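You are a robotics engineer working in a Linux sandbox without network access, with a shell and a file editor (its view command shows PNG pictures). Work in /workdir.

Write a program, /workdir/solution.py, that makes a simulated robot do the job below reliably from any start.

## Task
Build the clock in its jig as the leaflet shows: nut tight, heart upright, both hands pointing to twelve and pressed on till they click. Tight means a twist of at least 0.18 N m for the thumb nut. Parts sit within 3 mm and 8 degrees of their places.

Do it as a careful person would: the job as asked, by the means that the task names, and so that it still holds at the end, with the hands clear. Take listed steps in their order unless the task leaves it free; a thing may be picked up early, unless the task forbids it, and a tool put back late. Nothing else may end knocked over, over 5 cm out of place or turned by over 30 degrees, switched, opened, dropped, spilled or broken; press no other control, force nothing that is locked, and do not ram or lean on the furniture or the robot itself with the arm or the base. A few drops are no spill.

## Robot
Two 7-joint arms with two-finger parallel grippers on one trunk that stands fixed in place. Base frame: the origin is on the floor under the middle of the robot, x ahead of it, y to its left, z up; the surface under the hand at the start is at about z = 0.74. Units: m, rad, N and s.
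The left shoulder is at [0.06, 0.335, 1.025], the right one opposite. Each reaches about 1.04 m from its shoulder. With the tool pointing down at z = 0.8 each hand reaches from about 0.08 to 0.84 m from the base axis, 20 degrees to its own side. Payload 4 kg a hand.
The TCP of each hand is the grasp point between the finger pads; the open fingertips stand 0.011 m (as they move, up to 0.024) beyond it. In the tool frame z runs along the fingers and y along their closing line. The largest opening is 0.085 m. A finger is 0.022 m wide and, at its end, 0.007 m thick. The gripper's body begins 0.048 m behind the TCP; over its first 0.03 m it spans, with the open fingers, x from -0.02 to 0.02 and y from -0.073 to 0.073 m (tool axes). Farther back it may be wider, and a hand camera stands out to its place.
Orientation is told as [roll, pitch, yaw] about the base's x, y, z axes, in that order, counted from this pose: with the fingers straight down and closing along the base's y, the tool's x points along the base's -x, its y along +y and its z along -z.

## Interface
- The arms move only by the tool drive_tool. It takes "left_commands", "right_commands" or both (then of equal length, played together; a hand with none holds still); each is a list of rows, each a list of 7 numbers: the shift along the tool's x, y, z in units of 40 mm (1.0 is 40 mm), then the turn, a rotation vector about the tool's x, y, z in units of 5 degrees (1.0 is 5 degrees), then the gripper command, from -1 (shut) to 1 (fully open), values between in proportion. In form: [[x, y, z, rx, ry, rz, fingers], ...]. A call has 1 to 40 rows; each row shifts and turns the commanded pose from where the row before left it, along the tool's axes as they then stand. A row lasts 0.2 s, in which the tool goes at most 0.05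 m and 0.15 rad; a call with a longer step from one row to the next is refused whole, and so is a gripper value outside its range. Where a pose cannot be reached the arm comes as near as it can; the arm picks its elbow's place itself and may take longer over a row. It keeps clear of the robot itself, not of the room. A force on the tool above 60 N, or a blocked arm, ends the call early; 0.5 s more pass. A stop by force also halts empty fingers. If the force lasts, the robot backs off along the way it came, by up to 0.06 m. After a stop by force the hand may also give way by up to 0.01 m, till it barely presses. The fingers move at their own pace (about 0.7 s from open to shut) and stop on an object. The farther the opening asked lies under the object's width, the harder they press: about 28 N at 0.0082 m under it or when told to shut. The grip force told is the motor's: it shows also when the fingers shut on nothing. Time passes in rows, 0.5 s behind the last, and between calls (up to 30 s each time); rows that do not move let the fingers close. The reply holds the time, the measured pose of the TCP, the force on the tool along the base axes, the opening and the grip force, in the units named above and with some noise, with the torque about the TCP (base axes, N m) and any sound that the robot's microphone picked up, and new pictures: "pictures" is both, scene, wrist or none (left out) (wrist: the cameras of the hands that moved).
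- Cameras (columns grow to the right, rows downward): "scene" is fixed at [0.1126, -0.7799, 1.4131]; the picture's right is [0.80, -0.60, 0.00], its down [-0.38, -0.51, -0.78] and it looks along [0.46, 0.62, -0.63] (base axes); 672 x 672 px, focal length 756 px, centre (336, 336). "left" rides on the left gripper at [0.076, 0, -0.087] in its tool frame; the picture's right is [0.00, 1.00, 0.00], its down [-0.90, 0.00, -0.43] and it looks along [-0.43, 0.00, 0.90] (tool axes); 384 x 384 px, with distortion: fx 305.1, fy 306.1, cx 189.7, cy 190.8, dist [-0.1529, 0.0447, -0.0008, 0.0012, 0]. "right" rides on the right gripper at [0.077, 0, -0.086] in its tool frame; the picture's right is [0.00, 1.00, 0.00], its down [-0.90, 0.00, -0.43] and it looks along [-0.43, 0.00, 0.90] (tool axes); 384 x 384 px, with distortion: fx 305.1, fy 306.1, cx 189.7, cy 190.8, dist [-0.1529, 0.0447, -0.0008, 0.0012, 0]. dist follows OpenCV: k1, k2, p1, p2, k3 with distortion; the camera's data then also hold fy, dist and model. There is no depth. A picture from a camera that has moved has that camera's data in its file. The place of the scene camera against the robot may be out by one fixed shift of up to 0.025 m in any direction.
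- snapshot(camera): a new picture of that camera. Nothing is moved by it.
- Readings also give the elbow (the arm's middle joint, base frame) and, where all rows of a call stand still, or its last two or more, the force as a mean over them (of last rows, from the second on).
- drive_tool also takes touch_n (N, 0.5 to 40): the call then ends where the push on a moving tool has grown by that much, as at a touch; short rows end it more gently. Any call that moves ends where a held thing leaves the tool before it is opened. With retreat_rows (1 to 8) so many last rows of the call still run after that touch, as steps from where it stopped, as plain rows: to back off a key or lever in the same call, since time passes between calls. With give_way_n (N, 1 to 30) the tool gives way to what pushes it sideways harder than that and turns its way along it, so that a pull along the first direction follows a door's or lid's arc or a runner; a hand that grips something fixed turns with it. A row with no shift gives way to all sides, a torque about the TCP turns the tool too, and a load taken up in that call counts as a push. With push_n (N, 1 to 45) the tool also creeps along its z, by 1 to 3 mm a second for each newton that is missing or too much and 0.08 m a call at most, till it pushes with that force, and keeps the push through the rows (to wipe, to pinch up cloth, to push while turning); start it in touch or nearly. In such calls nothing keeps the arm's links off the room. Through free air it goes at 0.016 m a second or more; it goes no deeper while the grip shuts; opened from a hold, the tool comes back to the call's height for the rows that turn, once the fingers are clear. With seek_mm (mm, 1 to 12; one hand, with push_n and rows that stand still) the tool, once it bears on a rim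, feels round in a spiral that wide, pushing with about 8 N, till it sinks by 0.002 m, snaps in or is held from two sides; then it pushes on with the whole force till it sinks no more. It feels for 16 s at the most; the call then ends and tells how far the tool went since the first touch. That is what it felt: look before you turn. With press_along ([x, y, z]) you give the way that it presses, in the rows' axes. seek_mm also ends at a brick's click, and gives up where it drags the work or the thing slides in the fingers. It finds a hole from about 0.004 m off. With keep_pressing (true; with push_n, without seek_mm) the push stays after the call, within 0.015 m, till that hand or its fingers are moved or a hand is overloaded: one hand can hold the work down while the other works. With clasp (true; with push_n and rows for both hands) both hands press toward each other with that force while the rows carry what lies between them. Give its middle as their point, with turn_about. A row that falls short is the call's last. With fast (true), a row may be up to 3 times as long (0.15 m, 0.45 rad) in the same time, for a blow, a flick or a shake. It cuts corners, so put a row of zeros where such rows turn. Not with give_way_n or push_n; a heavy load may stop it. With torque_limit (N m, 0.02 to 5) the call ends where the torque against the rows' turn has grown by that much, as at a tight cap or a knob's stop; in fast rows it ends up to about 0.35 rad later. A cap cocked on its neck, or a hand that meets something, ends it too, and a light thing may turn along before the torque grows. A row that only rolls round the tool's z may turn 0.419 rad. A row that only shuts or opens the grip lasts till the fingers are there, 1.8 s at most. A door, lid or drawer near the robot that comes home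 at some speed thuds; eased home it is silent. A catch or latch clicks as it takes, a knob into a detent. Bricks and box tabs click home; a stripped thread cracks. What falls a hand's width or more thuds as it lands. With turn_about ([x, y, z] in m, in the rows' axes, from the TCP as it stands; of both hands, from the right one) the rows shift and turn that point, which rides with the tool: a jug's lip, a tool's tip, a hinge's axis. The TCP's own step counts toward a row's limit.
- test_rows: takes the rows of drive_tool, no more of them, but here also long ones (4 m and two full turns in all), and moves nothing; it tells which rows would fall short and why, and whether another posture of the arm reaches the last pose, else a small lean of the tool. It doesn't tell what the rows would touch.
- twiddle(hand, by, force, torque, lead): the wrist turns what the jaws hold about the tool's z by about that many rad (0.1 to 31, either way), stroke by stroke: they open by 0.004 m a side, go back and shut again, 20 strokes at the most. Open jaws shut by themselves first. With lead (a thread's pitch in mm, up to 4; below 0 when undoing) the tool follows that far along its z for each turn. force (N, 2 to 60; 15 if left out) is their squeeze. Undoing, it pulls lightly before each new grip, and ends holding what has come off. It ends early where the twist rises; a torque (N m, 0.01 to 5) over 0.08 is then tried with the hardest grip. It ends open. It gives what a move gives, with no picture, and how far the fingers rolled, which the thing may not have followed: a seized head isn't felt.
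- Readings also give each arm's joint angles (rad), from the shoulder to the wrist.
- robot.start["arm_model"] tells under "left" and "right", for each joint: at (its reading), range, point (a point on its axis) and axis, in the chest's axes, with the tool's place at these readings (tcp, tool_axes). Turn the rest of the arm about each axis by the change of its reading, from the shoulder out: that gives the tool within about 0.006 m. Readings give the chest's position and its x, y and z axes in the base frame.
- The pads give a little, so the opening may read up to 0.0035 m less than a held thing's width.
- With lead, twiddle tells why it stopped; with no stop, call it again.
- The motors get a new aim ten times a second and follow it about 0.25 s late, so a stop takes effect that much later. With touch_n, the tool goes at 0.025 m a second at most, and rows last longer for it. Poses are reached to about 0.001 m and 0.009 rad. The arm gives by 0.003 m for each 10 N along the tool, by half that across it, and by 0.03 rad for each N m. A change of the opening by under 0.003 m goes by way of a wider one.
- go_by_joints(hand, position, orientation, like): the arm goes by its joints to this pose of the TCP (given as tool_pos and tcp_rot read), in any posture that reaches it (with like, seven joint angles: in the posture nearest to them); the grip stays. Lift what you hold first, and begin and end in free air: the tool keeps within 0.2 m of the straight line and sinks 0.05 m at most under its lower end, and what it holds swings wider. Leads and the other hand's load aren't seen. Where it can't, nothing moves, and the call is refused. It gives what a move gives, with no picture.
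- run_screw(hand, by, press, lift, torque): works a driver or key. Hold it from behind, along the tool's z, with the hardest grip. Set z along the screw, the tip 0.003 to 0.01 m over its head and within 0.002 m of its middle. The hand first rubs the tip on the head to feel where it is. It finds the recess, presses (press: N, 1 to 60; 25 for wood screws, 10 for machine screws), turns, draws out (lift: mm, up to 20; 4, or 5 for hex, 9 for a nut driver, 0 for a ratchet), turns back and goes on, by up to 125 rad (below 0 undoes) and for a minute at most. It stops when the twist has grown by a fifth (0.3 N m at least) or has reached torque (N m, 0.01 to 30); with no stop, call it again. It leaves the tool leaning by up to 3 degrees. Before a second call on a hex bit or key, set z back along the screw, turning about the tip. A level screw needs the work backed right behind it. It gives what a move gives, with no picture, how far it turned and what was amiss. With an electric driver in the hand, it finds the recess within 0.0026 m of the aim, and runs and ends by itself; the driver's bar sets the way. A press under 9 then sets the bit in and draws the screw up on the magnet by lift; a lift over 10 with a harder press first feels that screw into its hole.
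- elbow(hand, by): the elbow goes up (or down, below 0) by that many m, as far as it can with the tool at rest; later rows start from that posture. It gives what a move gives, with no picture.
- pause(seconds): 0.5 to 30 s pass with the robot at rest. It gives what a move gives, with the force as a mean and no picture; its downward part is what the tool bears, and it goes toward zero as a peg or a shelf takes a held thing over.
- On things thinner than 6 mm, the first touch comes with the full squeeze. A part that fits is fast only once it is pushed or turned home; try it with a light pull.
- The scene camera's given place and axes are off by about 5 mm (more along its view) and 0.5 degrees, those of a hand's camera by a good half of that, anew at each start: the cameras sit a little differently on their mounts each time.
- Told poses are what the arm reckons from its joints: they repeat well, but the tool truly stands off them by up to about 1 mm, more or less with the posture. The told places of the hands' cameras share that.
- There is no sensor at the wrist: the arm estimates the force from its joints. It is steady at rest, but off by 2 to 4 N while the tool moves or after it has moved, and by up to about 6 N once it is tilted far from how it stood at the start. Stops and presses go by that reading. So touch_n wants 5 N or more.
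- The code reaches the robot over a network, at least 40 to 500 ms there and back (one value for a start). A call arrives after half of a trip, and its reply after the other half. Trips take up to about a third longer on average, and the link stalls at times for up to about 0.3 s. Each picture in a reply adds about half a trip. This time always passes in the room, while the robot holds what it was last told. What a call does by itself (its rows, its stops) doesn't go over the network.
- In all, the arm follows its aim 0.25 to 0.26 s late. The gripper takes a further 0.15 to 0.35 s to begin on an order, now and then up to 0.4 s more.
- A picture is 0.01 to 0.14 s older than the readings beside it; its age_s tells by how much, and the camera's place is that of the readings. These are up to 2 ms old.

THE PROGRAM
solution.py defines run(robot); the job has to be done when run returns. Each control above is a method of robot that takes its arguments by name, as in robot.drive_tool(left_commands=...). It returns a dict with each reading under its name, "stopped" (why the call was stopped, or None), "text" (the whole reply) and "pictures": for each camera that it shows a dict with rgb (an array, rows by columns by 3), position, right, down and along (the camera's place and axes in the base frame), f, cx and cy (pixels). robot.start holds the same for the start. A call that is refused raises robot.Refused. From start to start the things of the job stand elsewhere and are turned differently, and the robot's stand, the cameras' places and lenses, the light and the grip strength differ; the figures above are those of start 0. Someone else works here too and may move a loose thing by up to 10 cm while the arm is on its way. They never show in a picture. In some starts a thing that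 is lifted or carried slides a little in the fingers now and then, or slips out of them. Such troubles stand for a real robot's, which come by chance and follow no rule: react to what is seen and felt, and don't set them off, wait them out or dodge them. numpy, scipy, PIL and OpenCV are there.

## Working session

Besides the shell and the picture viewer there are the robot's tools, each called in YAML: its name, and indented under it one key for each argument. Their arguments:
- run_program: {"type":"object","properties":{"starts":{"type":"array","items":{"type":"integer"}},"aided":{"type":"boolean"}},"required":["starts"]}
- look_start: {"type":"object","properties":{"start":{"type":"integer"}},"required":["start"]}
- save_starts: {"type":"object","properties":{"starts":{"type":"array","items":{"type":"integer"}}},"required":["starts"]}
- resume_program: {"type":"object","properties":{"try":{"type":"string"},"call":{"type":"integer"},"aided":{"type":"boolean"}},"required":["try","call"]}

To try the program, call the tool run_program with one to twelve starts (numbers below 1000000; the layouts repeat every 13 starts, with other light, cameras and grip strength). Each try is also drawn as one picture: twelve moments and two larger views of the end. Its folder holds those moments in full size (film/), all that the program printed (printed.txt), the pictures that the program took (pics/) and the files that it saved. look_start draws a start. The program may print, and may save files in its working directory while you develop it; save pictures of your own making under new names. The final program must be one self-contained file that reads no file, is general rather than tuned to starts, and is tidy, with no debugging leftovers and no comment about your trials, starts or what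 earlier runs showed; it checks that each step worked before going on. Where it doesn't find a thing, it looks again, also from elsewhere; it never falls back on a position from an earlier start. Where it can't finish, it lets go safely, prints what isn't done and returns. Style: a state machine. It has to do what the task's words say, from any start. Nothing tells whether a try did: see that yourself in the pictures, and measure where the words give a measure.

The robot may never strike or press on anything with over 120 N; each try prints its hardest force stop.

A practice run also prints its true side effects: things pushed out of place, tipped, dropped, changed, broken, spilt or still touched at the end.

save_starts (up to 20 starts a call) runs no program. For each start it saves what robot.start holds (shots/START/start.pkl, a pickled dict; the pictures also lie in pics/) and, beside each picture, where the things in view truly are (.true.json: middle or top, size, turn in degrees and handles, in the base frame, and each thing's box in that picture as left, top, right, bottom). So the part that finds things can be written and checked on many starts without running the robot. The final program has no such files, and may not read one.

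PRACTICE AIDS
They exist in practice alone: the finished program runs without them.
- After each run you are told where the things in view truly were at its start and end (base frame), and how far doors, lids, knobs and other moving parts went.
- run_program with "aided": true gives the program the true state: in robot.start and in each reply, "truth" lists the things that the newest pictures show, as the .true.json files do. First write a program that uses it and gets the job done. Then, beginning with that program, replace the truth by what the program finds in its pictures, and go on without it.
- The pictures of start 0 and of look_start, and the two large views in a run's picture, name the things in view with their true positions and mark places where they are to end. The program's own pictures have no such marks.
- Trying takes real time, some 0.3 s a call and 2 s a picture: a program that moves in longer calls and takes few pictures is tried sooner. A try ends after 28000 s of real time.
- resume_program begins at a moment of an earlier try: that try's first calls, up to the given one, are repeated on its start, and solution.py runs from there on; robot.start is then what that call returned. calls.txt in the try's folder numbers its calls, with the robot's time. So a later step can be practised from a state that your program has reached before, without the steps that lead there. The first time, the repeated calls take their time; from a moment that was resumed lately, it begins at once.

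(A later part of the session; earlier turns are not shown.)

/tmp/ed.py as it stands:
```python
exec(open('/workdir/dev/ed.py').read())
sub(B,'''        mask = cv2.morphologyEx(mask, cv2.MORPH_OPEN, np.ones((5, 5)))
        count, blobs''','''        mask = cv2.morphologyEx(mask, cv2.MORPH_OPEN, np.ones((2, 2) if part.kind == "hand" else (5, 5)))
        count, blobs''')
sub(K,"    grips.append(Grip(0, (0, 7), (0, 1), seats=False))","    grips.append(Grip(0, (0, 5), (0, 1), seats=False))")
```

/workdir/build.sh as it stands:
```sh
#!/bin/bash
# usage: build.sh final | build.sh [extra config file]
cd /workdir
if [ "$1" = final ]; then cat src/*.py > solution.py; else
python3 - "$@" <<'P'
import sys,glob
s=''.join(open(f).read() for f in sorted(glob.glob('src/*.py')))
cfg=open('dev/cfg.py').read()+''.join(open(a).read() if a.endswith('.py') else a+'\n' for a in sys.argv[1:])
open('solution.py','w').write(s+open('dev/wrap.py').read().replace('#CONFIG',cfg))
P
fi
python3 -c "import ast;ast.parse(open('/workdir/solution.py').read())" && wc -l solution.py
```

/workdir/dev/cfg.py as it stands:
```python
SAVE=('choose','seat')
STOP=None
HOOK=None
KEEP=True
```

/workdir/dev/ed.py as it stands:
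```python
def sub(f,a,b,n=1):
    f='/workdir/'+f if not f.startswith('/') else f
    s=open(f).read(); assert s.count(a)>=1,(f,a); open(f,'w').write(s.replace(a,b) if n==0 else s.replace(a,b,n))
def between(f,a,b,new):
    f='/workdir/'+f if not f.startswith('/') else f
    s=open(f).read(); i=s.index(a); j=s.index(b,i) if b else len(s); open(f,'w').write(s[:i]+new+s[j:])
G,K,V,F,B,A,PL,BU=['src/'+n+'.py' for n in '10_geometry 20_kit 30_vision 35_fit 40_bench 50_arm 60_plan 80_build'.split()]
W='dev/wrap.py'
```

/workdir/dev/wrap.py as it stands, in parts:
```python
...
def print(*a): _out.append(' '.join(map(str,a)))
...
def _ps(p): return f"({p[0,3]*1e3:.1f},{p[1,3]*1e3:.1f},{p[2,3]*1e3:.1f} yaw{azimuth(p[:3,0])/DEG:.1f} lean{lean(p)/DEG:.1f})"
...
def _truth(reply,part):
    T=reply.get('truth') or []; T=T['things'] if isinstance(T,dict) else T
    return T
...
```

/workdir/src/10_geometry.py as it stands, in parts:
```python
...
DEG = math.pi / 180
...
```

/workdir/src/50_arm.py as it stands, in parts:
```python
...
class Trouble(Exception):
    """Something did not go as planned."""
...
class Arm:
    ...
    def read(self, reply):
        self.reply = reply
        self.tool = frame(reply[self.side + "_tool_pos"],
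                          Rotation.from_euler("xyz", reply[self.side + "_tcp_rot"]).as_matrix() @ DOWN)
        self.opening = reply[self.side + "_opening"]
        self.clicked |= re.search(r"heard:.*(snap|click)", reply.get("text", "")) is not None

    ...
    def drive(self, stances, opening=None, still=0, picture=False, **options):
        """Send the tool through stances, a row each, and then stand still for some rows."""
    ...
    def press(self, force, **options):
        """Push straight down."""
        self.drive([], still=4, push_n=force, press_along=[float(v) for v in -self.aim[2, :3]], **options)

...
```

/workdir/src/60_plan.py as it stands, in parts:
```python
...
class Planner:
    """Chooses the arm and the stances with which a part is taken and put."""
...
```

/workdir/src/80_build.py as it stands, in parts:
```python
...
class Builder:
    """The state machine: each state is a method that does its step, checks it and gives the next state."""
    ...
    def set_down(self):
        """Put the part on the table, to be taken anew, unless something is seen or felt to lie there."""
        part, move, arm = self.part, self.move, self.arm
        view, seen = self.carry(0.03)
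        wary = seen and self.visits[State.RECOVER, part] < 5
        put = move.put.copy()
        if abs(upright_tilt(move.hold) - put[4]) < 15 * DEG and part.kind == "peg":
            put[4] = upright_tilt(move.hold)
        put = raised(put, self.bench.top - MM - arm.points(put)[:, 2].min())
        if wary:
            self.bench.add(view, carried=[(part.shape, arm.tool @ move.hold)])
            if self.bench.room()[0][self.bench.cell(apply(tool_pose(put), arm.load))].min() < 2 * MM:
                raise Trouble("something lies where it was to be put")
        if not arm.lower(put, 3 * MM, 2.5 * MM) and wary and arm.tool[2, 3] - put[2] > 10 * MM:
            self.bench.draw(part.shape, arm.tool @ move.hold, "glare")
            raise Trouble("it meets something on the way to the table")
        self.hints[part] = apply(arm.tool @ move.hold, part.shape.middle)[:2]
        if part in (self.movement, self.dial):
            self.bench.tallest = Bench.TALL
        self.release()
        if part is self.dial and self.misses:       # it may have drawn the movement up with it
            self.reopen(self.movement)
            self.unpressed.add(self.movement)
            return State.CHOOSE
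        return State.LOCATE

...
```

View /workdir/v/a.png

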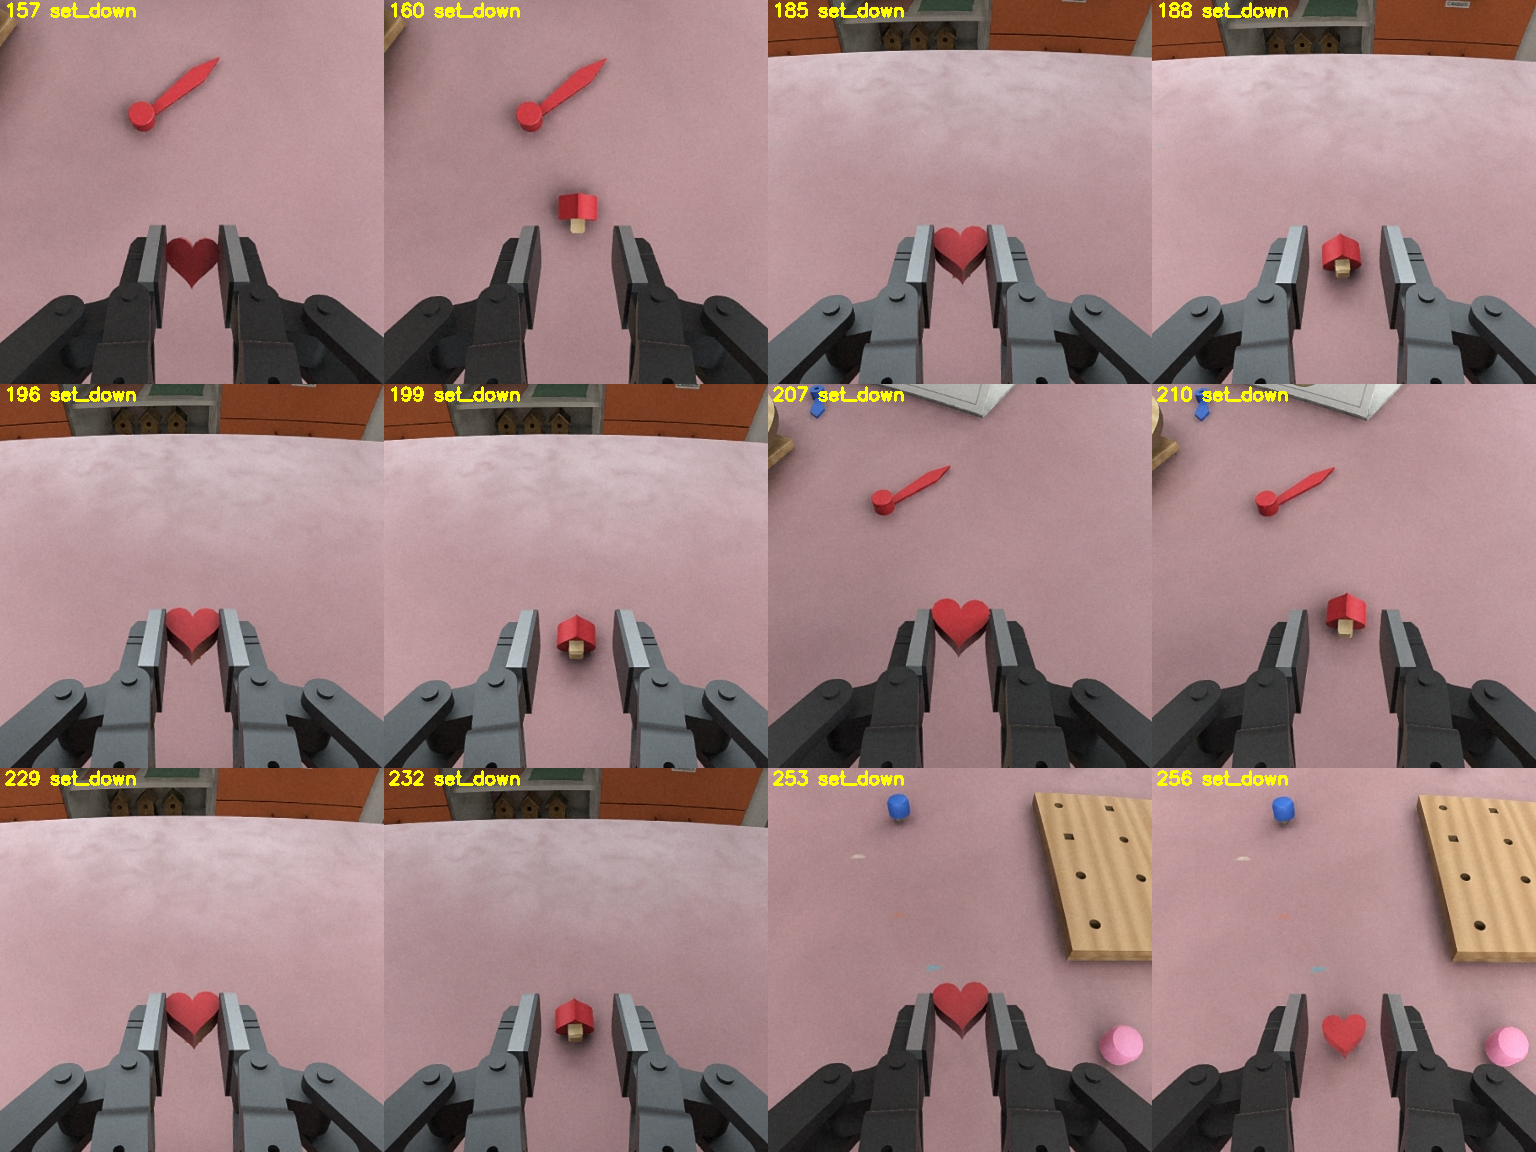

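```bash
cd /workdir && cat src/20_kit.py
```

```text
# ---------------------------------------------------------------- the kit
# Each body has its origin under its middle, z up and x toward twelve o'clock. Sizes are in mm.

def stem(outline):
    return "wood", outline, [(0, 0.75), 1.2, 9]


def lobe(side):
    points = np.vstack([ring(5.95, 3.3, side * 5.7, 24), [-10.8, 0]])
    return "red", cv2.convexHull(np.float32(points))[:, 0], [8.5, 22]


def clock_hand(paint, height, width, length, thickness):
    blade = [(3, -2.5), (0.7 * length, -width), (length, 0), (0.7 * length, width), (3, 2.5)]
    return [(paint, ring(7.95), [0, height]), (paint, blade, [0.3, thickness])]


def hole(outline, height):
    return "hole", outline, [height + 0.06, height + 0.1]


def hour_place(hour):
    return 80 * heading(-hour * 30 * DEG)[:2]


def jig_shape():
    pieces = [("wood", square(149), [0, 10]), ("wood", box(-36.3, -28.6, -28.6, 28.6), [10, 20]),
              ("steel", ring(2.3, -46, 0, 12), [10, 35])]
    for side in (1, -1):
        pieces.append(("white", box(-11, 11, *sorted((side * 74, side * 95))), [0, 2.5]))
        pieces.append(("wood", box(28.6, 36.3, *sorted((side * 9.7, side * 28.6))), [10, 20]))
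        for end in (1, -1):
            pieces.append(("wood", box(*sorted((end * 14.3, end * 36.3)), *sorted((side * 28.6, side * 36.3))), [10, 20]))
            pieces.append(("wood", ring(8, end * 56, side * 56, 24), [10, 26]))
    return Shape(*pieces)


def dial_shape():
    holes = [hole(ring(3.9, *hour_place(h), 16) if h % 3 else square(7.95, *hour_place(h)), 10) for h in range(12)]
    return Shape(("wood", ring(100, corners=72), [0, 10]), ("yellow", ring(21), [9.5, 19.3]),
                 hole(ring(3.2, -46, 0, 16), 10), hole(ring(4.1, corners=16), 19.3), *holes)


JIG, DIAL = jig_shape(), dial_shape()
PLAIN_DIAL = Shape(("wood", ring(100, corners=72), [0, 10]), ("yellow", ring(21), [9.5, 19.3]))
BOARD = Shape(("wood", box(-70, 70, -90, 90), [0, 14]),
              *(hole(ring(3.9, x, y, 16), 14) for x in (-50, 0, 50) for y in (-69, -23, 23, 69)))
LEAFLET = Shape(("white", box(0, 297, -210, 210), [-3, 0]))
BEHIND_LEAFLET = Shape(("white", box(-5, 305, -213, 213), [-260, 2]))
LEAFLET_FROM_JIG = frame((0.194, 0, 0), spin(Y * -60 * DEG))
MOVEMENT = Shape(("black", square(56), [0, 16.3]), ("black", box(27, 44, -8.5, 8.5), [0, 4]),
                 ("brass", ring(4, corners=12), [16, 43]), ("white", ring(2.8, corners=12), [42, 57]),
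                 ("brass", ring(1.4, corners=8), [56, 62]))
NUT = Shape(("brass", ring(13, corners=12), [0, 9.3]), hole(ring(4.1, corners=16), 9.3))
SQUARE = Shape(("black", square(17.7), [8.6, 21.7]), stem(square(7.6)))
HEART = Shape(lobe(1), lobe(-1), stem(square(7.6)))
HOUR_HAND = Shape(*clock_hand("blue", 10.2, 7.9, 46, 3), hole(ring(2.3, corners=12), 10))
MINUTE_HAND = Shape(*clock_hand("red", 12, 6, 68, 2.2))


def round_peg(paint):
    return Shape((paint, ring(9.9), [8.5, 19.6, (22.5, 0.86), (23.4, 0.3)]), stem(ring(3.85, corners=16)))


def tipped(directions, leans):
    """The turns of a part that leans by each angle toward each of its own directions; both in degrees."""
    return [spin(heading((direction + 90) * DEG) * angle * DEG) for angle in leans
            for direction in directions[:1 if angle in (0, 180) else None]]


@dataclass
class Grip:
    """A way for the pads to hold a part."""

    angle: float            # direction (degrees) of the closing line in the part; None if any will do
    band: tuple             # the pads touch between these heights (mm)
    pieces: tuple = (0,)    # the pieces of its shape that they touch
    anchor: tuple = (0, 0)  # the middle of the touch (mm), seen from above
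    seats: bool = True      # whether it can be seated so


@dataclass(eq=False)
class Part:
    name: str
    kind: str
    shape: Shape
    period: float           # the turn about its axis after which it is the same; 0 if it is round
    rests: list             # the ways it can lie
    grips: list
    tilts: tuple            # least and most tilt (degrees) of the tool that seats it
    seat: float             # height (mm) of its place above the underside of the dial
    entry: float            # how far (mm) above its place it first meets the clock
    force: float            # the push (N) that takes it home
    basin: float = 45       # let go leaning by less than this (degrees), it comes to rest upright
    hour: int = 0

    @property
    def paint(self):
        return self.shape.paints[0]

    def span(self, grip, turn):
        """From where to where the part, so turned in the tool frame, reaches along the closing line."""
        across = np.vstack([self.shape.corners[piece] for piece in grip.pieces]) @ turn[1]
        return across.min(), across.max()

    def difference(self, one, other):
        """Angle between two poses, the part's symmetry left out."""
        tip = math.acos(np.clip(one[:3, 2] @ other[:3, 2], -1, 1))
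        if not self.period:
            return tip
        return max(tip, abs(wrap(azimuth(other[:3, :3].T @ one[:3, 0]), self.period)))


def peg(name, shape, period, sides, grips, hour):
    return Part(f"{name} peg at {hour}", "peg", shape, period, tipped(sides, (0, 24, 48, 90, 180)), grips,
                tilts=(-35, 40), seat=1.5, entry=8.5, force=8, basin=3, hour=hour)


def hand(name, shape, height, seat):
    grips = [Grip(angle, (0, height), seats=abs(angle - 90) < 20) for angle in (78, 90, 102, 66, 114, 52, 128, 36, 144)]
    grips += [Grip(angle, (3, height), seats=False) for angle in (0, 12, 168, 24, 156)]       # one finger over the blade
    grips.append(Grip(0, (0, 5), (0, 1), seats=False))
    return Part(name, "hand", shape, TURN, tipped([90, -90], [0, 90, 180]), grips,
                tilts=(-12, 12), seat=seat, entry=45.7 - seat, force=8, basin=35)


def leaflet_steps():
    """The parts in the order in which the leaflet adds them."""
    edges = [Grip(90 - angle, (0, 16.3), anchor=20 * side * heading(angle * DEG)[:2], seats=False)
             for angle in (0, 90) for side in (1, -1)]
    square_grips = [Grip(angle, (8.5, 22), seats=angle % 90 == 0) for angle in (0, 90, 45, 135, 23, 67, 113, 157)]
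    heart_grips = [Grip(angle, (8.5, 22), (0, 1)) for angle in (0, 45, 90, 135)]
    colours = {5: "teal", 4: "green", 2: "yellow", 1: "orange", 11: "brown", 10: "pink", 8: "purple", 7: "blue"}
    return [Part("movement", "movement", MOVEMENT, TURN, tipped([90, 180, 270], [0, 90]) + tipped([0, 90, 180, 270], [122]),
                 [Grip(90, (0, 16.3)), *edges], tilts=(-12, 32), seat=-16.3, entry=10, force=8),
            Part("dial", "dial", DIAL, TURN, [], [Grip(None, (10, 19.3), (1,))],
                 tilts=(-12, 25), seat=0, entry=45.7, force=8),
            Part("thumb nut", "nut", NUT, TURN / 12, tipped([15], [0, 90]), [Grip(None, (0, 9.3))],
                 tilts=(-25, 32), seat=25.3, entry=20.4, force=4),
            *(peg("square", SQUARE, TURN / 4, [0], square_grips, hour) for hour in (3, 6, 9)),
            peg("heart", HEART, TURN, range(0, 360, 45), heart_grips, 12),
            *(peg(paint, round_peg(paint), 0, [0], [Grip(None, (8.5, 21))], hour) for hour, paint in colours.items()),
            hand("hour hand", HOUR_HAND, 10, 29.3), hand("minute hand", MINUTE_HAND, 12, 40)]
```

```bash
cd /workdir && ls runs/025_start81/state_01[4-9]* && cat > dev/exp_heart.py <<'E'
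RESUME=('025_start81',148)
CYCLES=8
_cyc=[0]
def STOP(b,name): return name=='plan' and _cyc[0]>=CYCLES
def HOOK(b):
    orig=Builder.release
    def rel(self):
        a=self.arm; a.drive([],still=2,picture=True)
        T=[t for t in _truth(a.reply,None) if 'heart' in str(t)]
        p=a.tool@self.move.hold
        print('   BEFORE',_ps(p),'axis',np.round(p[2,:2]/DEG,1),'F',a.reply[a.side+'_wrist_force'],T)
        v=orig(self); _cyc[0]+=1
        print('   AFTER',[t for t in _truth(a.reply,None) if 'heart' in str(t)])
        return v
    Builder.release=rel
    Planner.to_seat=lambda *a: None
E
./build.sh dev/exp_heart.py
```

```text
runs/025_start81/state_0143.z
runs/025_start81/state_0148.z
runs/025_start81/state_0174.z
2103 solution.py
```

resume_program:
  try: "025_start81"
  call: 148
  aided: true

```text
start 81: the program ran to its end; ended at 977 s after 99 calls; force stops 0; side effects: none; picture: runs/026_start81/film.png
truly, at the start (base frame, m): clock movement middle [0.409, -0.159, 0.771], turned 119.0 degrees; clock dial middle [0.477, -0.54, 0.749], turned -154.0 degrees; round peg middle [0.43, 0.113, 0.752], turned 22.0 degrees; heart peg middle [0.732, 0.193, 0.751], turned -48.0 degrees; round peg middle [0.487, -0.377, 0.752], turned -180.0 degrees; round peg middle [0.577, -0.101, 0.752], turned 61.0 degrees; square peg middle [0.502, -0.248, 0.751], turned 135.0 degrees; round peg middle [0.687, -0.12, 0.752], turned -159.0 degrees; round peg middle [0.735, 0.121, 0.752], turned 13.0 degrees; square peg middle [0.643, -0.103, 0.751], turned 39.0 degrees; round peg middle [0.777, -0.044, 0.752], turned 36.0 degrees; square peg middle [0.788, 0.12, 0.751], turned 37.0 degrees; round peg middle [0.62, 0.24, 0.752], turned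 127.0 degrees; round peg middle [0.75, -0.203, 0.752], turned -18.0 degrees; thumb nut middle [0.524, -0.131, 0.744], turned -84.0 degrees; hour hand middle [0.753, -0.32, 0.745], turned 133.0 degrees
truly, at the end (base frame, m): clock movement middle [0.622, -0.28, 0.781], turned -91.0 degrees; clock dial middle [0.614, -0.28, 0.775], turned -91.0 degrees; round peg middle [0.43, 0.113, 0.752], turned 22.0 degrees; heart peg middle [0.478, -0.028, 0.751], turned -60.0 degrees; round peg middle [0.487, -0.377, 0.752], turned -180.0 degrees; round peg middle [0.577, -0.101, 0.752], turned 61.0 degrees; square peg middle [0.615, -0.2, 0.778], turned 179.0 degrees; round peg middle [0.687, -0.12, 0.752], turned -159.0 degrees; round peg middle [0.735, 0.121, 0.752], turned 13.0 degrees; square peg middle [0.613, -0.36, 0.778], turned 1.0 degrees; round peg middle [0.777, -0.044, 0.752], turned 36.0 degrees; square peg middle [0.534, -0.279, 0.778], turned -2.0 degrees; round peg middle [0.62, 0.24, 0.752], turned 127.0 degrees; round peg middle [0.75, -0.203, 0.752], turned -18.0 degrees; thumb nut middle [0.614, -0.28, 0.789], turned -140.0 degrees; hour hand middle [0.753, -0.32, 0.745], turned 133.0 degrees
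the heart peg at 12 is no longer where it was
calls 247 cpu 40 built 6
```

```bash
cd /workdir && grep -n "BEFORE\|AFTER\|cost\|TOUCH\| hold " runs/026_start81/debug.txt | sed 's/array//g; s/np.float64//g' | cut -c1-420
```

```text
4:   cost 0.75 left grasp[733.0,196.7,774.3,176,0] put[478.3,34.8,774.3,150,-0] w20.0 op29.0 final False 0.4s
10:   #156 hold d[ 0.1 -0.2  0.8] w[-0.   0.5  0.8] lean 1 ag 0.94 1.4s truth-fit [-2.8 -0.6 -0.8] tilt 1 yaw -1
11:   BEFORE (477.0,32.8,739.4 yaw14.7 lean0.1) axis [0.1 0. ] F [0.7, 1.9, 4.3] [{'name': 'heart peg', 'centre': [0.474, 0.034, 0.751], 'size': [0.024, 0.021, 0.022], 'yaw': -76.0, 'tilt': 1, 'foot_top_z': [0.74, 0.762]}]
12:   AFTER [{'name': 'heart peg', 'centre': [0.474, 0.034, 0.751], 'size': [0.024, 0.021, 0.022], 'yaw': -76.0, 'tilt': 0, 'foot_top_z': [0.74, 0.762]}]
16:   cost 0.02 right grasp[477.1,33.6,774.3,-121,0] put[475.1,23.1,774.3,-150,0] w20.0 op29.0 final False 0.2s
24:   cost 2.07 left grasp[509.7,111.7,767.6,206,-35] put[463.3,23.1,764.4,210,55] w23.3 op32.3 final False 0.2s
30:   #173 hold d[-1.4  0.2 -0. ] w[-0.4  0.6  0.3] lean 1 ag 0.96 1.3s truth-fit [-1.1 -1.3  1.5] tilt 0 yaw 0
31:   #174 t788.2 drive_tool {'touch_n': 6} [464.3  23.6 767.4] F [1.6, -0.6, 2.1] op 0.0237 stopped in row 16 (left): TOUCH
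32:   BEFORE (480.2,31.2,741.9 yaw29.7 lean0.6) axis [ 0.2 -0.6] F [1.8, -0.6, 1.8] [{'name': 'heart peg', 'centre': [0.479, 0.032, 0.751], 'size': [0.024, 0.021, 0.022], 'yaw': -60.0, 'tilt': 1, 'foot_top_z': [0.74, 0.762]}]
33:   AFTER [{'name': 'heart peg', 'centre': [0.478, 0.032, 0.751], 'size': [0.024, 0.021, 0.022], 'yaw': -60.0, 'tilt': 0, 'foot_top_z': [0.74, 0.762]}]
37:   cost 0.01 right grasp[478.4,33.4,774.2,-149,0] put[479.1,22.3,774.2,-150,-0] w23.3 op32.3 final False 0.3s
43:   #186 hold d[ 0.1 -0.  -0.4] w[ 0.   0.4 -0.2] lean 0 ag 0.94 1.2s truth-fit [-0.2  1.1  0.6] tilt 0 yaw 0
44:   BEFORE (478.6,22.4,740.2 yaw31.0 lean0.1) axis [ 0.1 -0.1] F [-0.1, -2.0, 2.1] [{'name': 'heart peg', 'centre': [0.478, 0.021, 0.751], 'size': [0.024, 0.021, 0.022], 'yaw': -59.0, 'tilt': 1, 'foot_top_z': [0.74, 0.762]}]
45:   AFTER [{'name': 'heart peg', 'centre': [0.478, 0.021, 0.751], 'size': [0.024, 0.021, 0.022], 'yaw': -59.0, 'tilt': 0, 'foot_top_z': [0.74, 0.762]}]
49:   cost 0.01 right grasp[478.7,22.6,774.2,-149,0] put[479.1,12.3,774.2,-150,-0] w23.3 op32.3 final False 0.3s
55:   #197 hold d[-0.   0.2 -0.5] w[-0.   0.4  0. ] lean 1 ag 0.92 1.3s truth-fit [-0.4  1.4  0.4] tilt 0 yaw 0
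56:   BEFORE (478.1,13.1,740.6 yaw30.9 lean0.2) axis [0.  0.2] F [-2.9, -1.9, 3.1] [{'name': 'heart peg', 'centre': [0.478, 0.012, 0.751], 'size': [0.024, 0.021, 0.022], 'yaw': -59.0, 'tilt': 1, 'foot_top_z': [0.74, 0.762]}]
57:   AFTER [{'name': 'heart peg', 'centre': [0.478, 0.012, 0.751], 'size': [0.024, 0.021, 0.022], 'yaw': -59.0, 'tilt': 0, 'foot_top_z': [0.74, 0.762]}]
61:   cost 0.01 right grasp[478.5,13.6,774.2,-149,0] put[479.1,2.3,774.2,-150,0] w23.3 op32.3 final False 0.3s
67:   #208 hold d[ 0.6 -0.5 -0.1] w[ 0.   0.4 -0.1] lean 1 ag 0.93 1.3s truth-fit [-0.6  1.3 -0.2] tilt 1 yaw 1
68:   #209 t881.8 drive_tool {'touch_n': 6} [479.6   2.5 773.7] F [-1.0, -2.9, 1.5] op 0.0237 stopped in row 17 (right): TOUCH
69:   BEFORE (478.8,3.6,740.2 yaw30.4 lean0.1) axis [-0.1  0.1] F [-1.2, -2.8, 1.4] [{'name': 'heart peg', 'centre': [0.478, 0.002, 0.751], 'size': [0.024, 0.021, 0.022], 'yaw': -59.0, 'tilt': 1, 'foot_top_z': [0.74, 0.762]}]
70:   AFTER [{'name': 'heart peg', 'centre': [0.478, 0.002, 0.751], 'size': [0.024, 0.021, 0.022], 'yaw': -59.0, 'tilt': 0, 'foot_top_z': [0.74, 0.762]}]
74:   cost 0.01 right grasp[479.2,3.1,774.2,-149,0] put[479.1,-7.7,774.2,-150,0] w23.3 op32.3 final False 0.3s
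80:   #219 hold d[ 0.4 -0.1 -0.4] w[ 0.   0.5 -0.1] lean 1 ag 0.93 1.3s truth-fit [-0.6  0.9  0.3] tilt 0 yaw 0
81:   BEFORE (477.6,-7.1,740.1 yaw30.9 lean0.3) axis [0.3 0.1] F [-2.9, -2.4, 2.5] [{'name': 'heart peg', 'centre': [0.477, -0.009, 0.751], 'size': [0.024, 0.021, 0.022], 'yaw': -59.0, 'tilt': 0, 'foot_top_z': [0.74, 0.762]}]
82:   AFTER [{'name': 'heart peg', 'centre': [0.477, -0.009, 0.751], 'size': [0.024, 0.021, 0.022], 'yaw': -59.0, 'tilt': 0, 'foot_top_z': [0.74, 0.762]}]
86:   cost 0.01 right grasp[478.2,-7.3,774.2,-149,0] put[479.1,-17.7,774.2,-150,0] w23.3 op32.3 final False 0.3s
92:   #230 hold d[ 0.4  0.3 -0.5] w[-0.   0.6  0.1] lean 1 ag 0.95 1.4s truth-fit [-0.4  1.   0.7] tilt 1 yaw 1
93:   BEFORE (478.2,-17.6,740.5 yaw30.2 lean0.5) axis [0.4 0.2] F [-1.3, -0.9, 3.5] [{'name': 'heart peg', 'centre': [0.478, -0.019, 0.751], 'size': [0.024, 0.021, 0.022], 'yaw': -59.0, 'tilt': 1, 'foot_top_z': [0.74, 0.762]}]
94:   AFTER [{'name': 'heart peg', 'centre': [0.478, -0.019, 0.751], 'size': [0.024, 0.021, 0.022], 'yaw': -59.0, 'tilt': 0, 'foot_top_z': [0.74, 0.762]}]
98:   cost 0.00 right grasp[478.7,-18.0,774.2,-149,0] put[479.1,-27.7,774.2,-150,-0] w23.3 op32.3 final False 0.3s
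104:   #241 hold d[ 0.2  0.1 -0.4] w[ 0.   0.3 -0.2] lean 0 ag 0.93 1.3s truth-fit [-0.8  0.9  0.4] tilt 1 yaw -0
105:   BEFORE (478.4,-26.9,740.1 yaw30.1 lean0.0) axis [ 0. -0.] F [-2.0, -1.5, 2.5] [{'name': 'heart peg', 'centre': [0.478, -0.028, 0.751], 'size': [0.024, 0.021, 0.022], 'yaw': -60.0, 'tilt': 1, 'foot_top_z': [0.74, 0.762]}]
106:   AFTER [{'name': 'heart peg', 'centre': [0.478, -0.028, 0.751], 'size': [0.024, 0.021, 0.022], 'yaw': -60.0, 'tilt': 0, 'foot_top_z': [0.74, 0.762]}]
```

```bash
cd /workdir && sed -i "s/RESUME=.*/RESUME=('025_start81',174)/; s/CYCLES=8/CYCLES=5/" dev/exp_heart.py && ./build.sh dev/exp_heart.py
```

```text
2103 solution.py
```

resume_program:
  try: "025_start81"
  call: 174
  aided: true

```text
start 81: the program ran to its end; ended at 998 s after 68 calls; force stops 0; side effects: none; picture: runs/027_start81/film.png
truly, at the start (base frame, m): clock movement middle [0.409, -0.159, 0.771], turned 119.0 degrees; clock dial middle [0.477, -0.54, 0.749], turned -154.0 degrees; round peg middle [0.43, 0.113, 0.752], turned 22.0 degrees; heart peg middle [0.732, 0.193, 0.751], turned -48.0 degrees; round peg middle [0.487, -0.377, 0.752], turned -180.0 degrees; round peg middle [0.577, -0.101, 0.752], turned 61.0 degrees; square peg middle [0.502, -0.248, 0.751], turned 135.0 degrees; round peg middle [0.687, -0.12, 0.752], turned -159.0 degrees; round peg middle [0.735, 0.121, 0.752], turned 13.0 degrees; square peg middle [0.643, -0.103, 0.751], turned 39.0 degrees; round peg middle [0.777, -0.044, 0.752], turned 36.0 degrees; square peg middle [0.788, 0.12, 0.751], turned 37.0 degrees; round peg middle [0.62, 0.24, 0.752], turned 127.0 degrees; round peg middle [0.75, -0.203, 0.752], turned -18.0 degrees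; thumb nut middle [0.524, -0.131, 0.744], turned -84.0 degrees; hour hand middle [0.753, -0.32, 0.745], turned 133.0 degrees
truly, at the end (base frame, m): clock movement middle [0.622, -0.28, 0.781], turned -91.0 degrees; clock dial middle [0.614, -0.28, 0.775], turned -91.0 degrees; round peg middle [0.43, 0.113, 0.752], turned 22.0 degrees; heart peg middle [0.487, -0.085, 0.751], turned 4.0 degrees; round peg middle [0.487, -0.377, 0.752], turned -180.0 degrees; round peg middle [0.577, -0.101, 0.752], turned 61.0 degrees; square peg middle [0.615, -0.2, 0.778], turned 179.0 degrees; round peg middle [0.687, -0.12, 0.752], turned -159.0 degrees; round peg middle [0.735, 0.121, 0.752], turned 13.0 degrees; square peg middle [0.613, -0.36, 0.778], turned 1.0 degrees; round peg middle [0.777, -0.044, 0.752], turned 36.0 degrees; square peg middle [0.534, -0.279, 0.778], turned -2.0 degrees; round peg middle [0.75, -0.203, 0.752], turned -18.0 degrees; thumb nut middle [0.614, -0.28, 0.789], turned -140.0 degrees; hour hand middle [0.753, -0.32, 0.745], turned 133.0 degrees; minute hand middle [0.698, -0.489, 0.746], turned -108.0 degrees
the heart peg at 12 is no longer where it was
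SET_DOWN heart peg at 12: the right arm finds no way
calls 242 cpu 28 built 6
```

```bash
cd /workdir && grep "BEFORE\|AFTER\|cost\|TOUCH\| hold " runs/027_start81/debug.txt | sed "s/'name': 'heart peg', //; s/'size': [^]]*], //" | cut -c1-260
```

```text
   cost 1.50 right grasp[566.4,-547.9,767.7,-145,-35] put[603.1,-616.9,764.4,-150,55] w23.3 op32.3 final False 0.1s
   cost 2.25 right grasp[643.0,-562.3,768.1,-145,-25] put[613.8,-556.5,767.2,-270,65] w23.3 op32.3 final False 0.1s
   #185 hold d[ 0.5  1.5 -0.6] w[ 3.3 -0.4 -1.5] lean 1 ag 0.94 1.4s truth-fit [ 0.8 -1.  -1.1] tilt 1 yaw 1
   BEFORE (613.0,-574.9,739.2 yaw-87.7 lean1.1) axis [ 0.1 -1.1] F [-2.1, -2.4, 3.2] [{'centre': [0.614, -0.573, 0.751], 'yaw': -177.0, 'tilt': 1, 'foot_top_z': [0.74, 0.762]}]
   AFTER [{'centre': [0.615, -0.597, 0.751], 'yaw': -177.0, 'tilt': 90, 'foot_top_z': [0.74, 0.761]}]
   cost 1.89 right grasp[615.6,-612.7,768.1,-267,-25] put[603.7,-567.1,767.2,-270,65] w23.3 op32.3 final False 0.1s
   #197 hold d[ 1.2 -0.3  0.2] w[-0.1 -0.9  0. ] lean 1 ag 0.96 1.4s truth-fit [ 0.5  0.  -1.7] tilt 0 yaw -1
   BEFORE (602.6,-587.0,740.4 yaw-86.6 lean0.7) axis [-0.4 -0.6] F [-1.1, -1.6, -0.6] [{'centre': [0.603, -0.585, 0.752], 'yaw': -177.0, 'tilt': 0, 'foot_top_z': [0.741, 0.763]}]
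   AFTER [{'centre': [0.604, -0.608, 0.751], 'yaw': -175.0, 'tilt': 90, 'foot_top_z': [0.74, 0.761]}]
   cost 1.80 right grasp[605.5,-623.2,768.1,-265,-25] put[583.5,-616.8,767.2,-150,65] w23.3 op32.3 final False 0.1s
   #211 hold d[ 1.4 -1.4  0.7] w[-0.2 -0.2  0.1] lean 1 ag 0.99 1.3s truth-fit [ 1.   0.6 -2.3] tilt 1 yaw -1
   BEFORE (474.0,-103.7,740.0 yaw93.7 lean0.6) axis [-0.4 -0.4] F [-1.4, -1.5, 0.8] [{'centre': [0.475, -0.106, 0.752], 'yaw': 3.0, 'tilt': 1, 'foot_top_z': [0.741, 0.763]}]
   AFTER [{'centre': [0.473, -0.083, 0.751], 'yaw': 4.0, 'tilt': 90, 'foot_top_z': [0.74, 0.761]}]
   cost 1.79 right grasp[472.1,-69.2,767.8,-86,-35] put[476.2,-113.2,764.4,-90,55] w23.3 op32.3 final False 0.2s
   #223 hold d[ 1.  -0.3  0.1] w[ 3.7 -0.1 -2.6] lean 0 ag 0.99 1.4s truth-fit [-0.1  0.8 -2. ] tilt 0 yaw 0
   BEFORE (475.9,-93.9,739.9 yaw93.0 lean0.4) axis [-0.3  0.3] F [-0.7, 0.5, 0.3] [{'centre': [0.477, -0.096, 0.751], 'yaw': 3.0, 'tilt': 0, 'foot_top_z': [0.74, 0.763]}]
   AFTER [{'centre': [0.475, -0.073, 0.751], 'yaw': 3.0, 'tilt': 90, 'foot_top_z': [0.74, 0.761]}]
   cost 1.74 right grasp[474.5,-58.8,767.8,-86,-35] put[486.2,-103.2,764.4,-90,55] w23.3 op32.3 final False 0.2s
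   #235 hold d[ 0.7 -0.4 -0.2] w[ 4.7 -0.3 -3.3] lean 1 ag 0.99 1.8s truth-fit [ 0.7  1.3 -2. ] tilt 0 yaw 0
   BEFORE (485.7,-83.1,738.6 yaw93.9 lean0.9) axis [-0.3  0.8] F [0.0, -0.2, 2.0] [{'centre': [0.487, -0.085, 0.751], 'yaw': 4.0, 'tilt': 0, 'foot_top_z': [0.74, 0.762]}]
   AFTER [{'centre': [0.487, -0.085, 0.751], 'yaw': 4.0, 'tilt': 0, 'foot_top_z': [0.74, 0.762]}]
```

```bash
cd /workdir && cp -r src bak/src025 && python3 - <<'E'
exec(open('/workdir/dev/ed.py').read())
sub(BU,'''            raise Trouble("it meets something on the way to the table")
''','''            raise Trouble("it meets something on the way to the table")
        if part.kind == "peg":      # the least drop would topple it
            arm.press(5)
''')
E
sed -i "s/CYCLES=5/CYCLES=14/" dev/exp_heart.py && echo "TILTS=np.array([-35,-25,45,55,65])*DEG
PATIENCE[State.LOCATE]=99" >> dev/exp_heart.py && ./build.sh dev/exp_heart.py
```

```text
2107 solution.py
```

resume_program:
  try: "025_start81"
  call: 174
  aided: true

```text
start 81: the program ran to its end; ended at 1281 s after 175 calls; force stops 0; side effects: none; picture: runs/028_start81/film.png
truly, at the start (base frame, m): clock movement middle [0.409, -0.159, 0.771], turned 119.0 degrees; clock dial middle [0.477, -0.54, 0.749], turned -154.0 degrees; round peg middle [0.43, 0.113, 0.752], turned 22.0 degrees; heart peg middle [0.732, 0.193, 0.751], turned -48.0 degrees; round peg middle [0.487, -0.377, 0.752], turned -180.0 degrees; round peg middle [0.577, -0.101, 0.752], turned 61.0 degrees; square peg middle [0.502, -0.248, 0.751], turned 135.0 degrees; round peg middle [0.687, -0.12, 0.752], turned -159.0 degrees; round peg middle [0.735, 0.121, 0.752], turned 13.0 degrees; square peg middle [0.643,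 -0.103, 0.751], turned 39.0 degrees; round peg middle [0.777, -0.044, 0.752], turned 36.0 degrees; square peg middle [0.788, 0.12, 0.751], turned 37.0 degrees; round peg middle [0.62, 0.24, 0.752], turned 127.0 degrees; round peg middle [0.75, -0.203, 0.752], turned -18.0 degrees; thumb nut middle [0.524, -0.131, 0.744], turned -84.0 degrees; hour hand middle [0.753, -0.32, 0.745], turned 133.0 degrees
truly, at the end (base frame, m): clock movement middle [0.622, -0.28, 0.781], turned -91.0 degrees; clock dial middle [0.614, -0.28, 0.775], turned -91.0 degrees; heart peg middle [0.579, -0.628, 0.751], turned -60.0 degrees; round peg middle [0.487, -0.377, 0.752], turned -180.0 degrees; round peg middle [0.577, -0.101, 0.752], turned 61.0 degrees; square peg middle [0.615, -0.2, 0.778], turned 179.0 degrees; round peg middle [0.687, -0.12, 0.752], turned -159.0 degrees; square peg middle [0.613, -0.36, 0.778], turned 1.0 degrees; round peg middle [0.777, -0.044, 0.752], turned 36.0 degrees; square peg middle [0.534, -0.279, 0.778], turned -2.0 degrees; round peg middle [0.75, -0.203, 0.752], turned -18.0 degrees; thumb nut middle [0.614, -0.28, 0.789], turned -140.0 degrees; hour hand middle [0.753, -0.32, 0.745], turned 133.0 degrees; minute hand middle [0.698, -0.489, 0.746], turned -108.0 degrees
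the heart peg at 12 is no longer where it was
calls 349 cpu 60 built 6
```

```bash
cd /workdir && grep "BEFORE\|AFTER\|cost\|drive_tool\|^[A-Z]" $(ls -d runs/*_start81 | tail -1)/debug.txt | sed "s/'name': 'heart peg', //; s/'size': [^]]*], //; s/'centre': [^]]*], //" | cut -c1-200
```

```text
   cost 1.50 right grasp[566.7,-548.0,767.8,-145,-35] put[603.1,-616.9,764.4,-150,55] w23.3 op32.3 final False 0.1s
   cost 2.23 right grasp[642.7,-562.4,768.1,-145,-25] put[613.8,-556.5,767.2,-270,65] w23.3 op32.3 final False 0.1s
   #187 t823.1 drive_tool {'push_n': 5} [ 613.8 -556.7  766.2] F [-2.1, -2.2, 5.8] op 0.0237 
   BEFORE (613.4,-574.6,739.7 yaw-89.0 lean1.2) axis [-0.1 -1.2] F [-2.2, -2.7, 5.7] [{'yaw': -178.0, 'tilt': 1, 'foot_top_z': [0.74, 0.762]}]
   AFTER [{'yaw': -178.0, 'tilt': 0, 'foot_top_z': [0.74, 0.762]}]
   cost 0.88 right grasp[613.0,-577.9,776.6,-268,-25] put[603.7,-568.7,776.6,-270,-25] w23.3 op32.3 final False 0.2s
   #200 t859.4 drive_tool {'push_n': 5} [ 603.9 -569.5  777.7] F [-0.3, -1.8, 5.1] op 0.0237 
   BEFORE (603.4,-567.9,741.4 yaw-85.8 lean0.4) axis [-0.4  0.1] F [-0.5, -1.7, 4.9] [{'yaw': -177.0, 'tilt': 1, 'foot_top_z': [0.74, 0.762]}]
   AFTER [{'yaw': -177.0, 'tilt': 0, 'foot_top_z': [0.74, 0.762]}]
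   cost 0.86 right grasp[603.3,-569.3,776.6,-267,-25] put[602.0,-576.1,776.6,-150,-25] w23.3 op32.3 final False 0.1s
   #212 t895.3 drive_tool {'push_n': 5} [ 602.6 -575.8  776.5] F [-2.6, -0.7, 5.4] op 0.0237 
   BEFORE (599.2,-576.5,740.0 yaw29.0 lean0.2) axis [0.1 0.2] F [-2.1, -0.6, 5.6] [{'yaw': -61.0, 'tilt': 0, 'foot_top_z': [0.74, 0.762]}]
   AFTER [{'yaw': -61.0, 'tilt': 0, 'foot_top_z': [0.74, 0.762]}]
   cost 0.85 right grasp[602.9,-574.7,776.6,-150,-25] put[602.0,-586.1,776.6,-150,-25] w23.3 op32.3 final False 0.2s
   #224 t928.2 drive_tool {'push_n': 5} [ 602.9 -585.7  776.7] F [-2.8, -1.5, 6.5] op 0.0237 
   BEFORE (600.0,-586.7,740.5 yaw30.0 lean0.2) axis [-0.2  0.1] F [-2.2, -1.7, 6.1] [{'yaw': -59.0, 'tilt': 1, 'foot_top_z': [0.74, 0.762]}]
   AFTER [{'yaw': -59.0, 'tilt': 0, 'foot_top_z': [0.74, 0.762]}]
   cost 0.86 right grasp[602.9,-585.2,776.6,-148,-25] put[602.0,-596.1,776.6,-150,-25] w23.3 op32.3 final False 0.2s
   #236 t961.3 drive_tool {'push_n': 5} [ 603.3 -596.1  777.3] F [-2.6, -2.4, 5.3] op 0.0237 
   BEFORE (600.8,-596.8,741.0 yaw31.7 lean0.1) axis [ 0.  -0.1] F [-2.6, -2.4, 5.0] [{'yaw': -60.0, 'tilt': 1, 'foot_top_z': [0.74, 0.762]}]
   AFTER [{'yaw': -60.0, 'tilt': 0, 'foot_top_z': [0.74, 0.762]}]
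   cost 0.87 right grasp[602.8,-595.5,776.6,-149,-25] put[593.7,-598.7,776.6,-270,-25] w23.3 op32.3 final False 0.2s
   #248 t996.9 drive_tool {'push_n': 5} [ 594.2 -598.4  774.8] F [-1.8, 0.1, 5.4] op 0.0237 
   BEFORE (593.8,-592.0,739.7 yaw-91.8 lean0.2) axis [-0.   0.2] F [-1.7, 0.0, 5.5] [{'yaw': -180.0, 'tilt': 1, 'foot_top_z': [0.74, 0.762]}]
   AFTER [{'yaw': -180.0, 'tilt': 0, 'foot_top_z': [0.74, 0.762]}]
   cost 0.86 right grasp[593.8,-597.2,776.6,-269,-25] put[592.0,-596.1,776.6,-150,-25] w23.3 op32.3 final False 0.1s
   #260 t1033.2 drive_tool {'push_n': 5} [ 592.7 -596.6  776.7] F [-1.0, -1.5, 4.8] op 0.0237 
   BEFORE (589.4,-597.0,740.3 yaw29.4 lean0.3) axis [-0.1  0.3] F [-1.0, -1.5, 4.6] [{'yaw': -60.0, 'tilt': 1, 'foot_top_z': [0.74, 0.762]}]
   AFTER [{'yaw': -60.0, 'tilt': 0, 'foot_top_z': [0.74, 0.762]}]
   cost 0.84 right grasp[593.6,-594.8,776.6,-150,-25] put[592.0,-606.1,776.6,-150,-25] w23.3 op32.3 final False 0.1s
   #272 t1064.8 drive_tool {'push_n': 5} [ 592.3 -606.   776.5] F [-1.8, -0.1, 5.1] op 0.0237 
   BEFORE (588.3,-607.4,739.9 yaw30.8 lean0.2) axis [-0.1  0.2] F [-1.7, -0.2, 4.6] [{'yaw': -59.0, 'tilt': 0, 'foot_top_z': [0.74, 0.762]}]
   AFTER [{'yaw': -59.0, 'tilt': 0, 'foot_top_z': [0.74, 0.762]}]
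   cost 0.85 right grasp[592.1,-605.6,776.6,-149,-25] put[592.0,-616.1,776.6,-150,-25] w23.3 op32.3 final False 0.1s
   #284 t1096.9 drive_tool {'push_n': 5} [ 593.1 -616.   776.7] F [-0.5, -1.7, 5.2] op 0.0237 
   BEFORE (590.3,-616.9,740.6 yaw31.3 lean0.6) axis [ 0.5 -0.3] F [-0.4, -1.6, 5.5] [{'yaw': -60.0, 'tilt': 1, 'foot_top_z': [0.74, 0.762]}]
   AFTER [{'yaw': -60.0, 'tilt': 0, 'foot_top_z': [0.74, 0.762]}]
   cost 0.86 right grasp[593.2,-615.2,776.6,-150,-25] put[583.7,-618.7,776.6,-270,-25] w23.3 op32.3 final False 0.1s
   #296 t1133.5 drive_tool {'push_n': 5} [ 584.6 -619.   776.7] F [-1.6, -1.5, 6.3] op 0.0237 
   BEFORE (584.3,-615.6,740.4 yaw-87.9 lean0.4) axis [-0.3  0.2] F [-1.6, -1.2, 6.2] [{'yaw': -180.0, 'tilt': 2, 'foot_top_z': [0.74, 0.762]}]
   AFTER [{'yaw': -180.0, 'tilt': 0, 'foot_top_z': [0.74, 0.762]}]
   cost 0.86 right grasp[584.4,-618.5,776.6,-270,-25] put[582.0,-626.1,776.6,-150,-25] w23.3 op32.3 final False 0.2s
   #308 t1170.3 drive_tool {'push_n': 5} [ 582.5 -626.   776.9] F [-2.6, 0.6, 5.8] op 0.0231 
   BEFORE (579.7,-626.7,740.3 yaw28.8 lean0.4) axis [-0.  -0.4] F [-2.2, 0.4, 5.6] [{'yaw': -61.0, 'tilt': 1, 'foot_top_z': [0.74, 0.762]}]
   AFTER [{'yaw': -61.0, 'tilt': 0, 'foot_top_z': [0.74, 0.762]}]
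   cost 0.85 right grasp[583.4,-624.5,776.6,-151,-25] put[582.0,-626.1,776.6,-150,-25] w23.3 op32.3 final False 0.1s
   #320 t1204.0 drive_tool {'push_n': 5} [ 582.  -626.6  776.7] F [-1.3, -1.6, 4.8] op 0.0237 
   BEFORE (578.1,-627.9,740.6 yaw29.7 lean0.2) axis [-0.  -0.2] F [-1.2, -1.7, 4.9] [{'yaw': -60.0, 'tilt': 1, 'foot_top_z': [0.74, 0.762]}]
   AFTER [{'yaw': -60.0, 'tilt': 0, 'foot_top_z': [0.74, 0.762]}]
   cost 0.86 right grasp[581.4,-626.0,776.6,-149,-25] put[582.0,-626.1,776.6,-150,-25] w23.3 op32.3 final False 0.1s
   #332 t1237.4 drive_tool {'push_n': 5} [ 582.5 -626.3  776.6] F [-1.5, -1.7, 5.1] op 0.0237 
   BEFORE (579.7,-627.0,740.4 yaw31.0 lean0.1) axis [ 0.1 -0.1] F [-1.2, -2.2, 5.0] [{'yaw': -61.0, 'tilt': 1, 'foot_top_z': [0.74, 0.762]}]
   AFTER [{'yaw': -61.0, 'tilt': 0, 'foot_top_z': [0.74, 0.762]}]
   cost 0.86 right grasp[582.4,-625.1,776.6,-150,-25] put[582.0,-626.1,776.6,-150,-25] w23.3 op32.3 final False 0.1s
   #344 t1269.9 drive_tool {'push_n': 5} [ 583.3 -626.   777.2] F [-2.0, -2.1, 6.0] op 0.0237 
   BEFORE (579.5,-627.0,740.5 yaw30.1 lean0.1) axis [ 0.1 -0.1] F [-1.6, -2.1, 6.0] [{'yaw': -60.0, 'tilt': 0, 'foot_top_z': [0.74, 0.762]}]
   AFTER [{'yaw': -60.0, 'tilt': 0, 'foot_top_z': [0.74, 0.762]}]
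```

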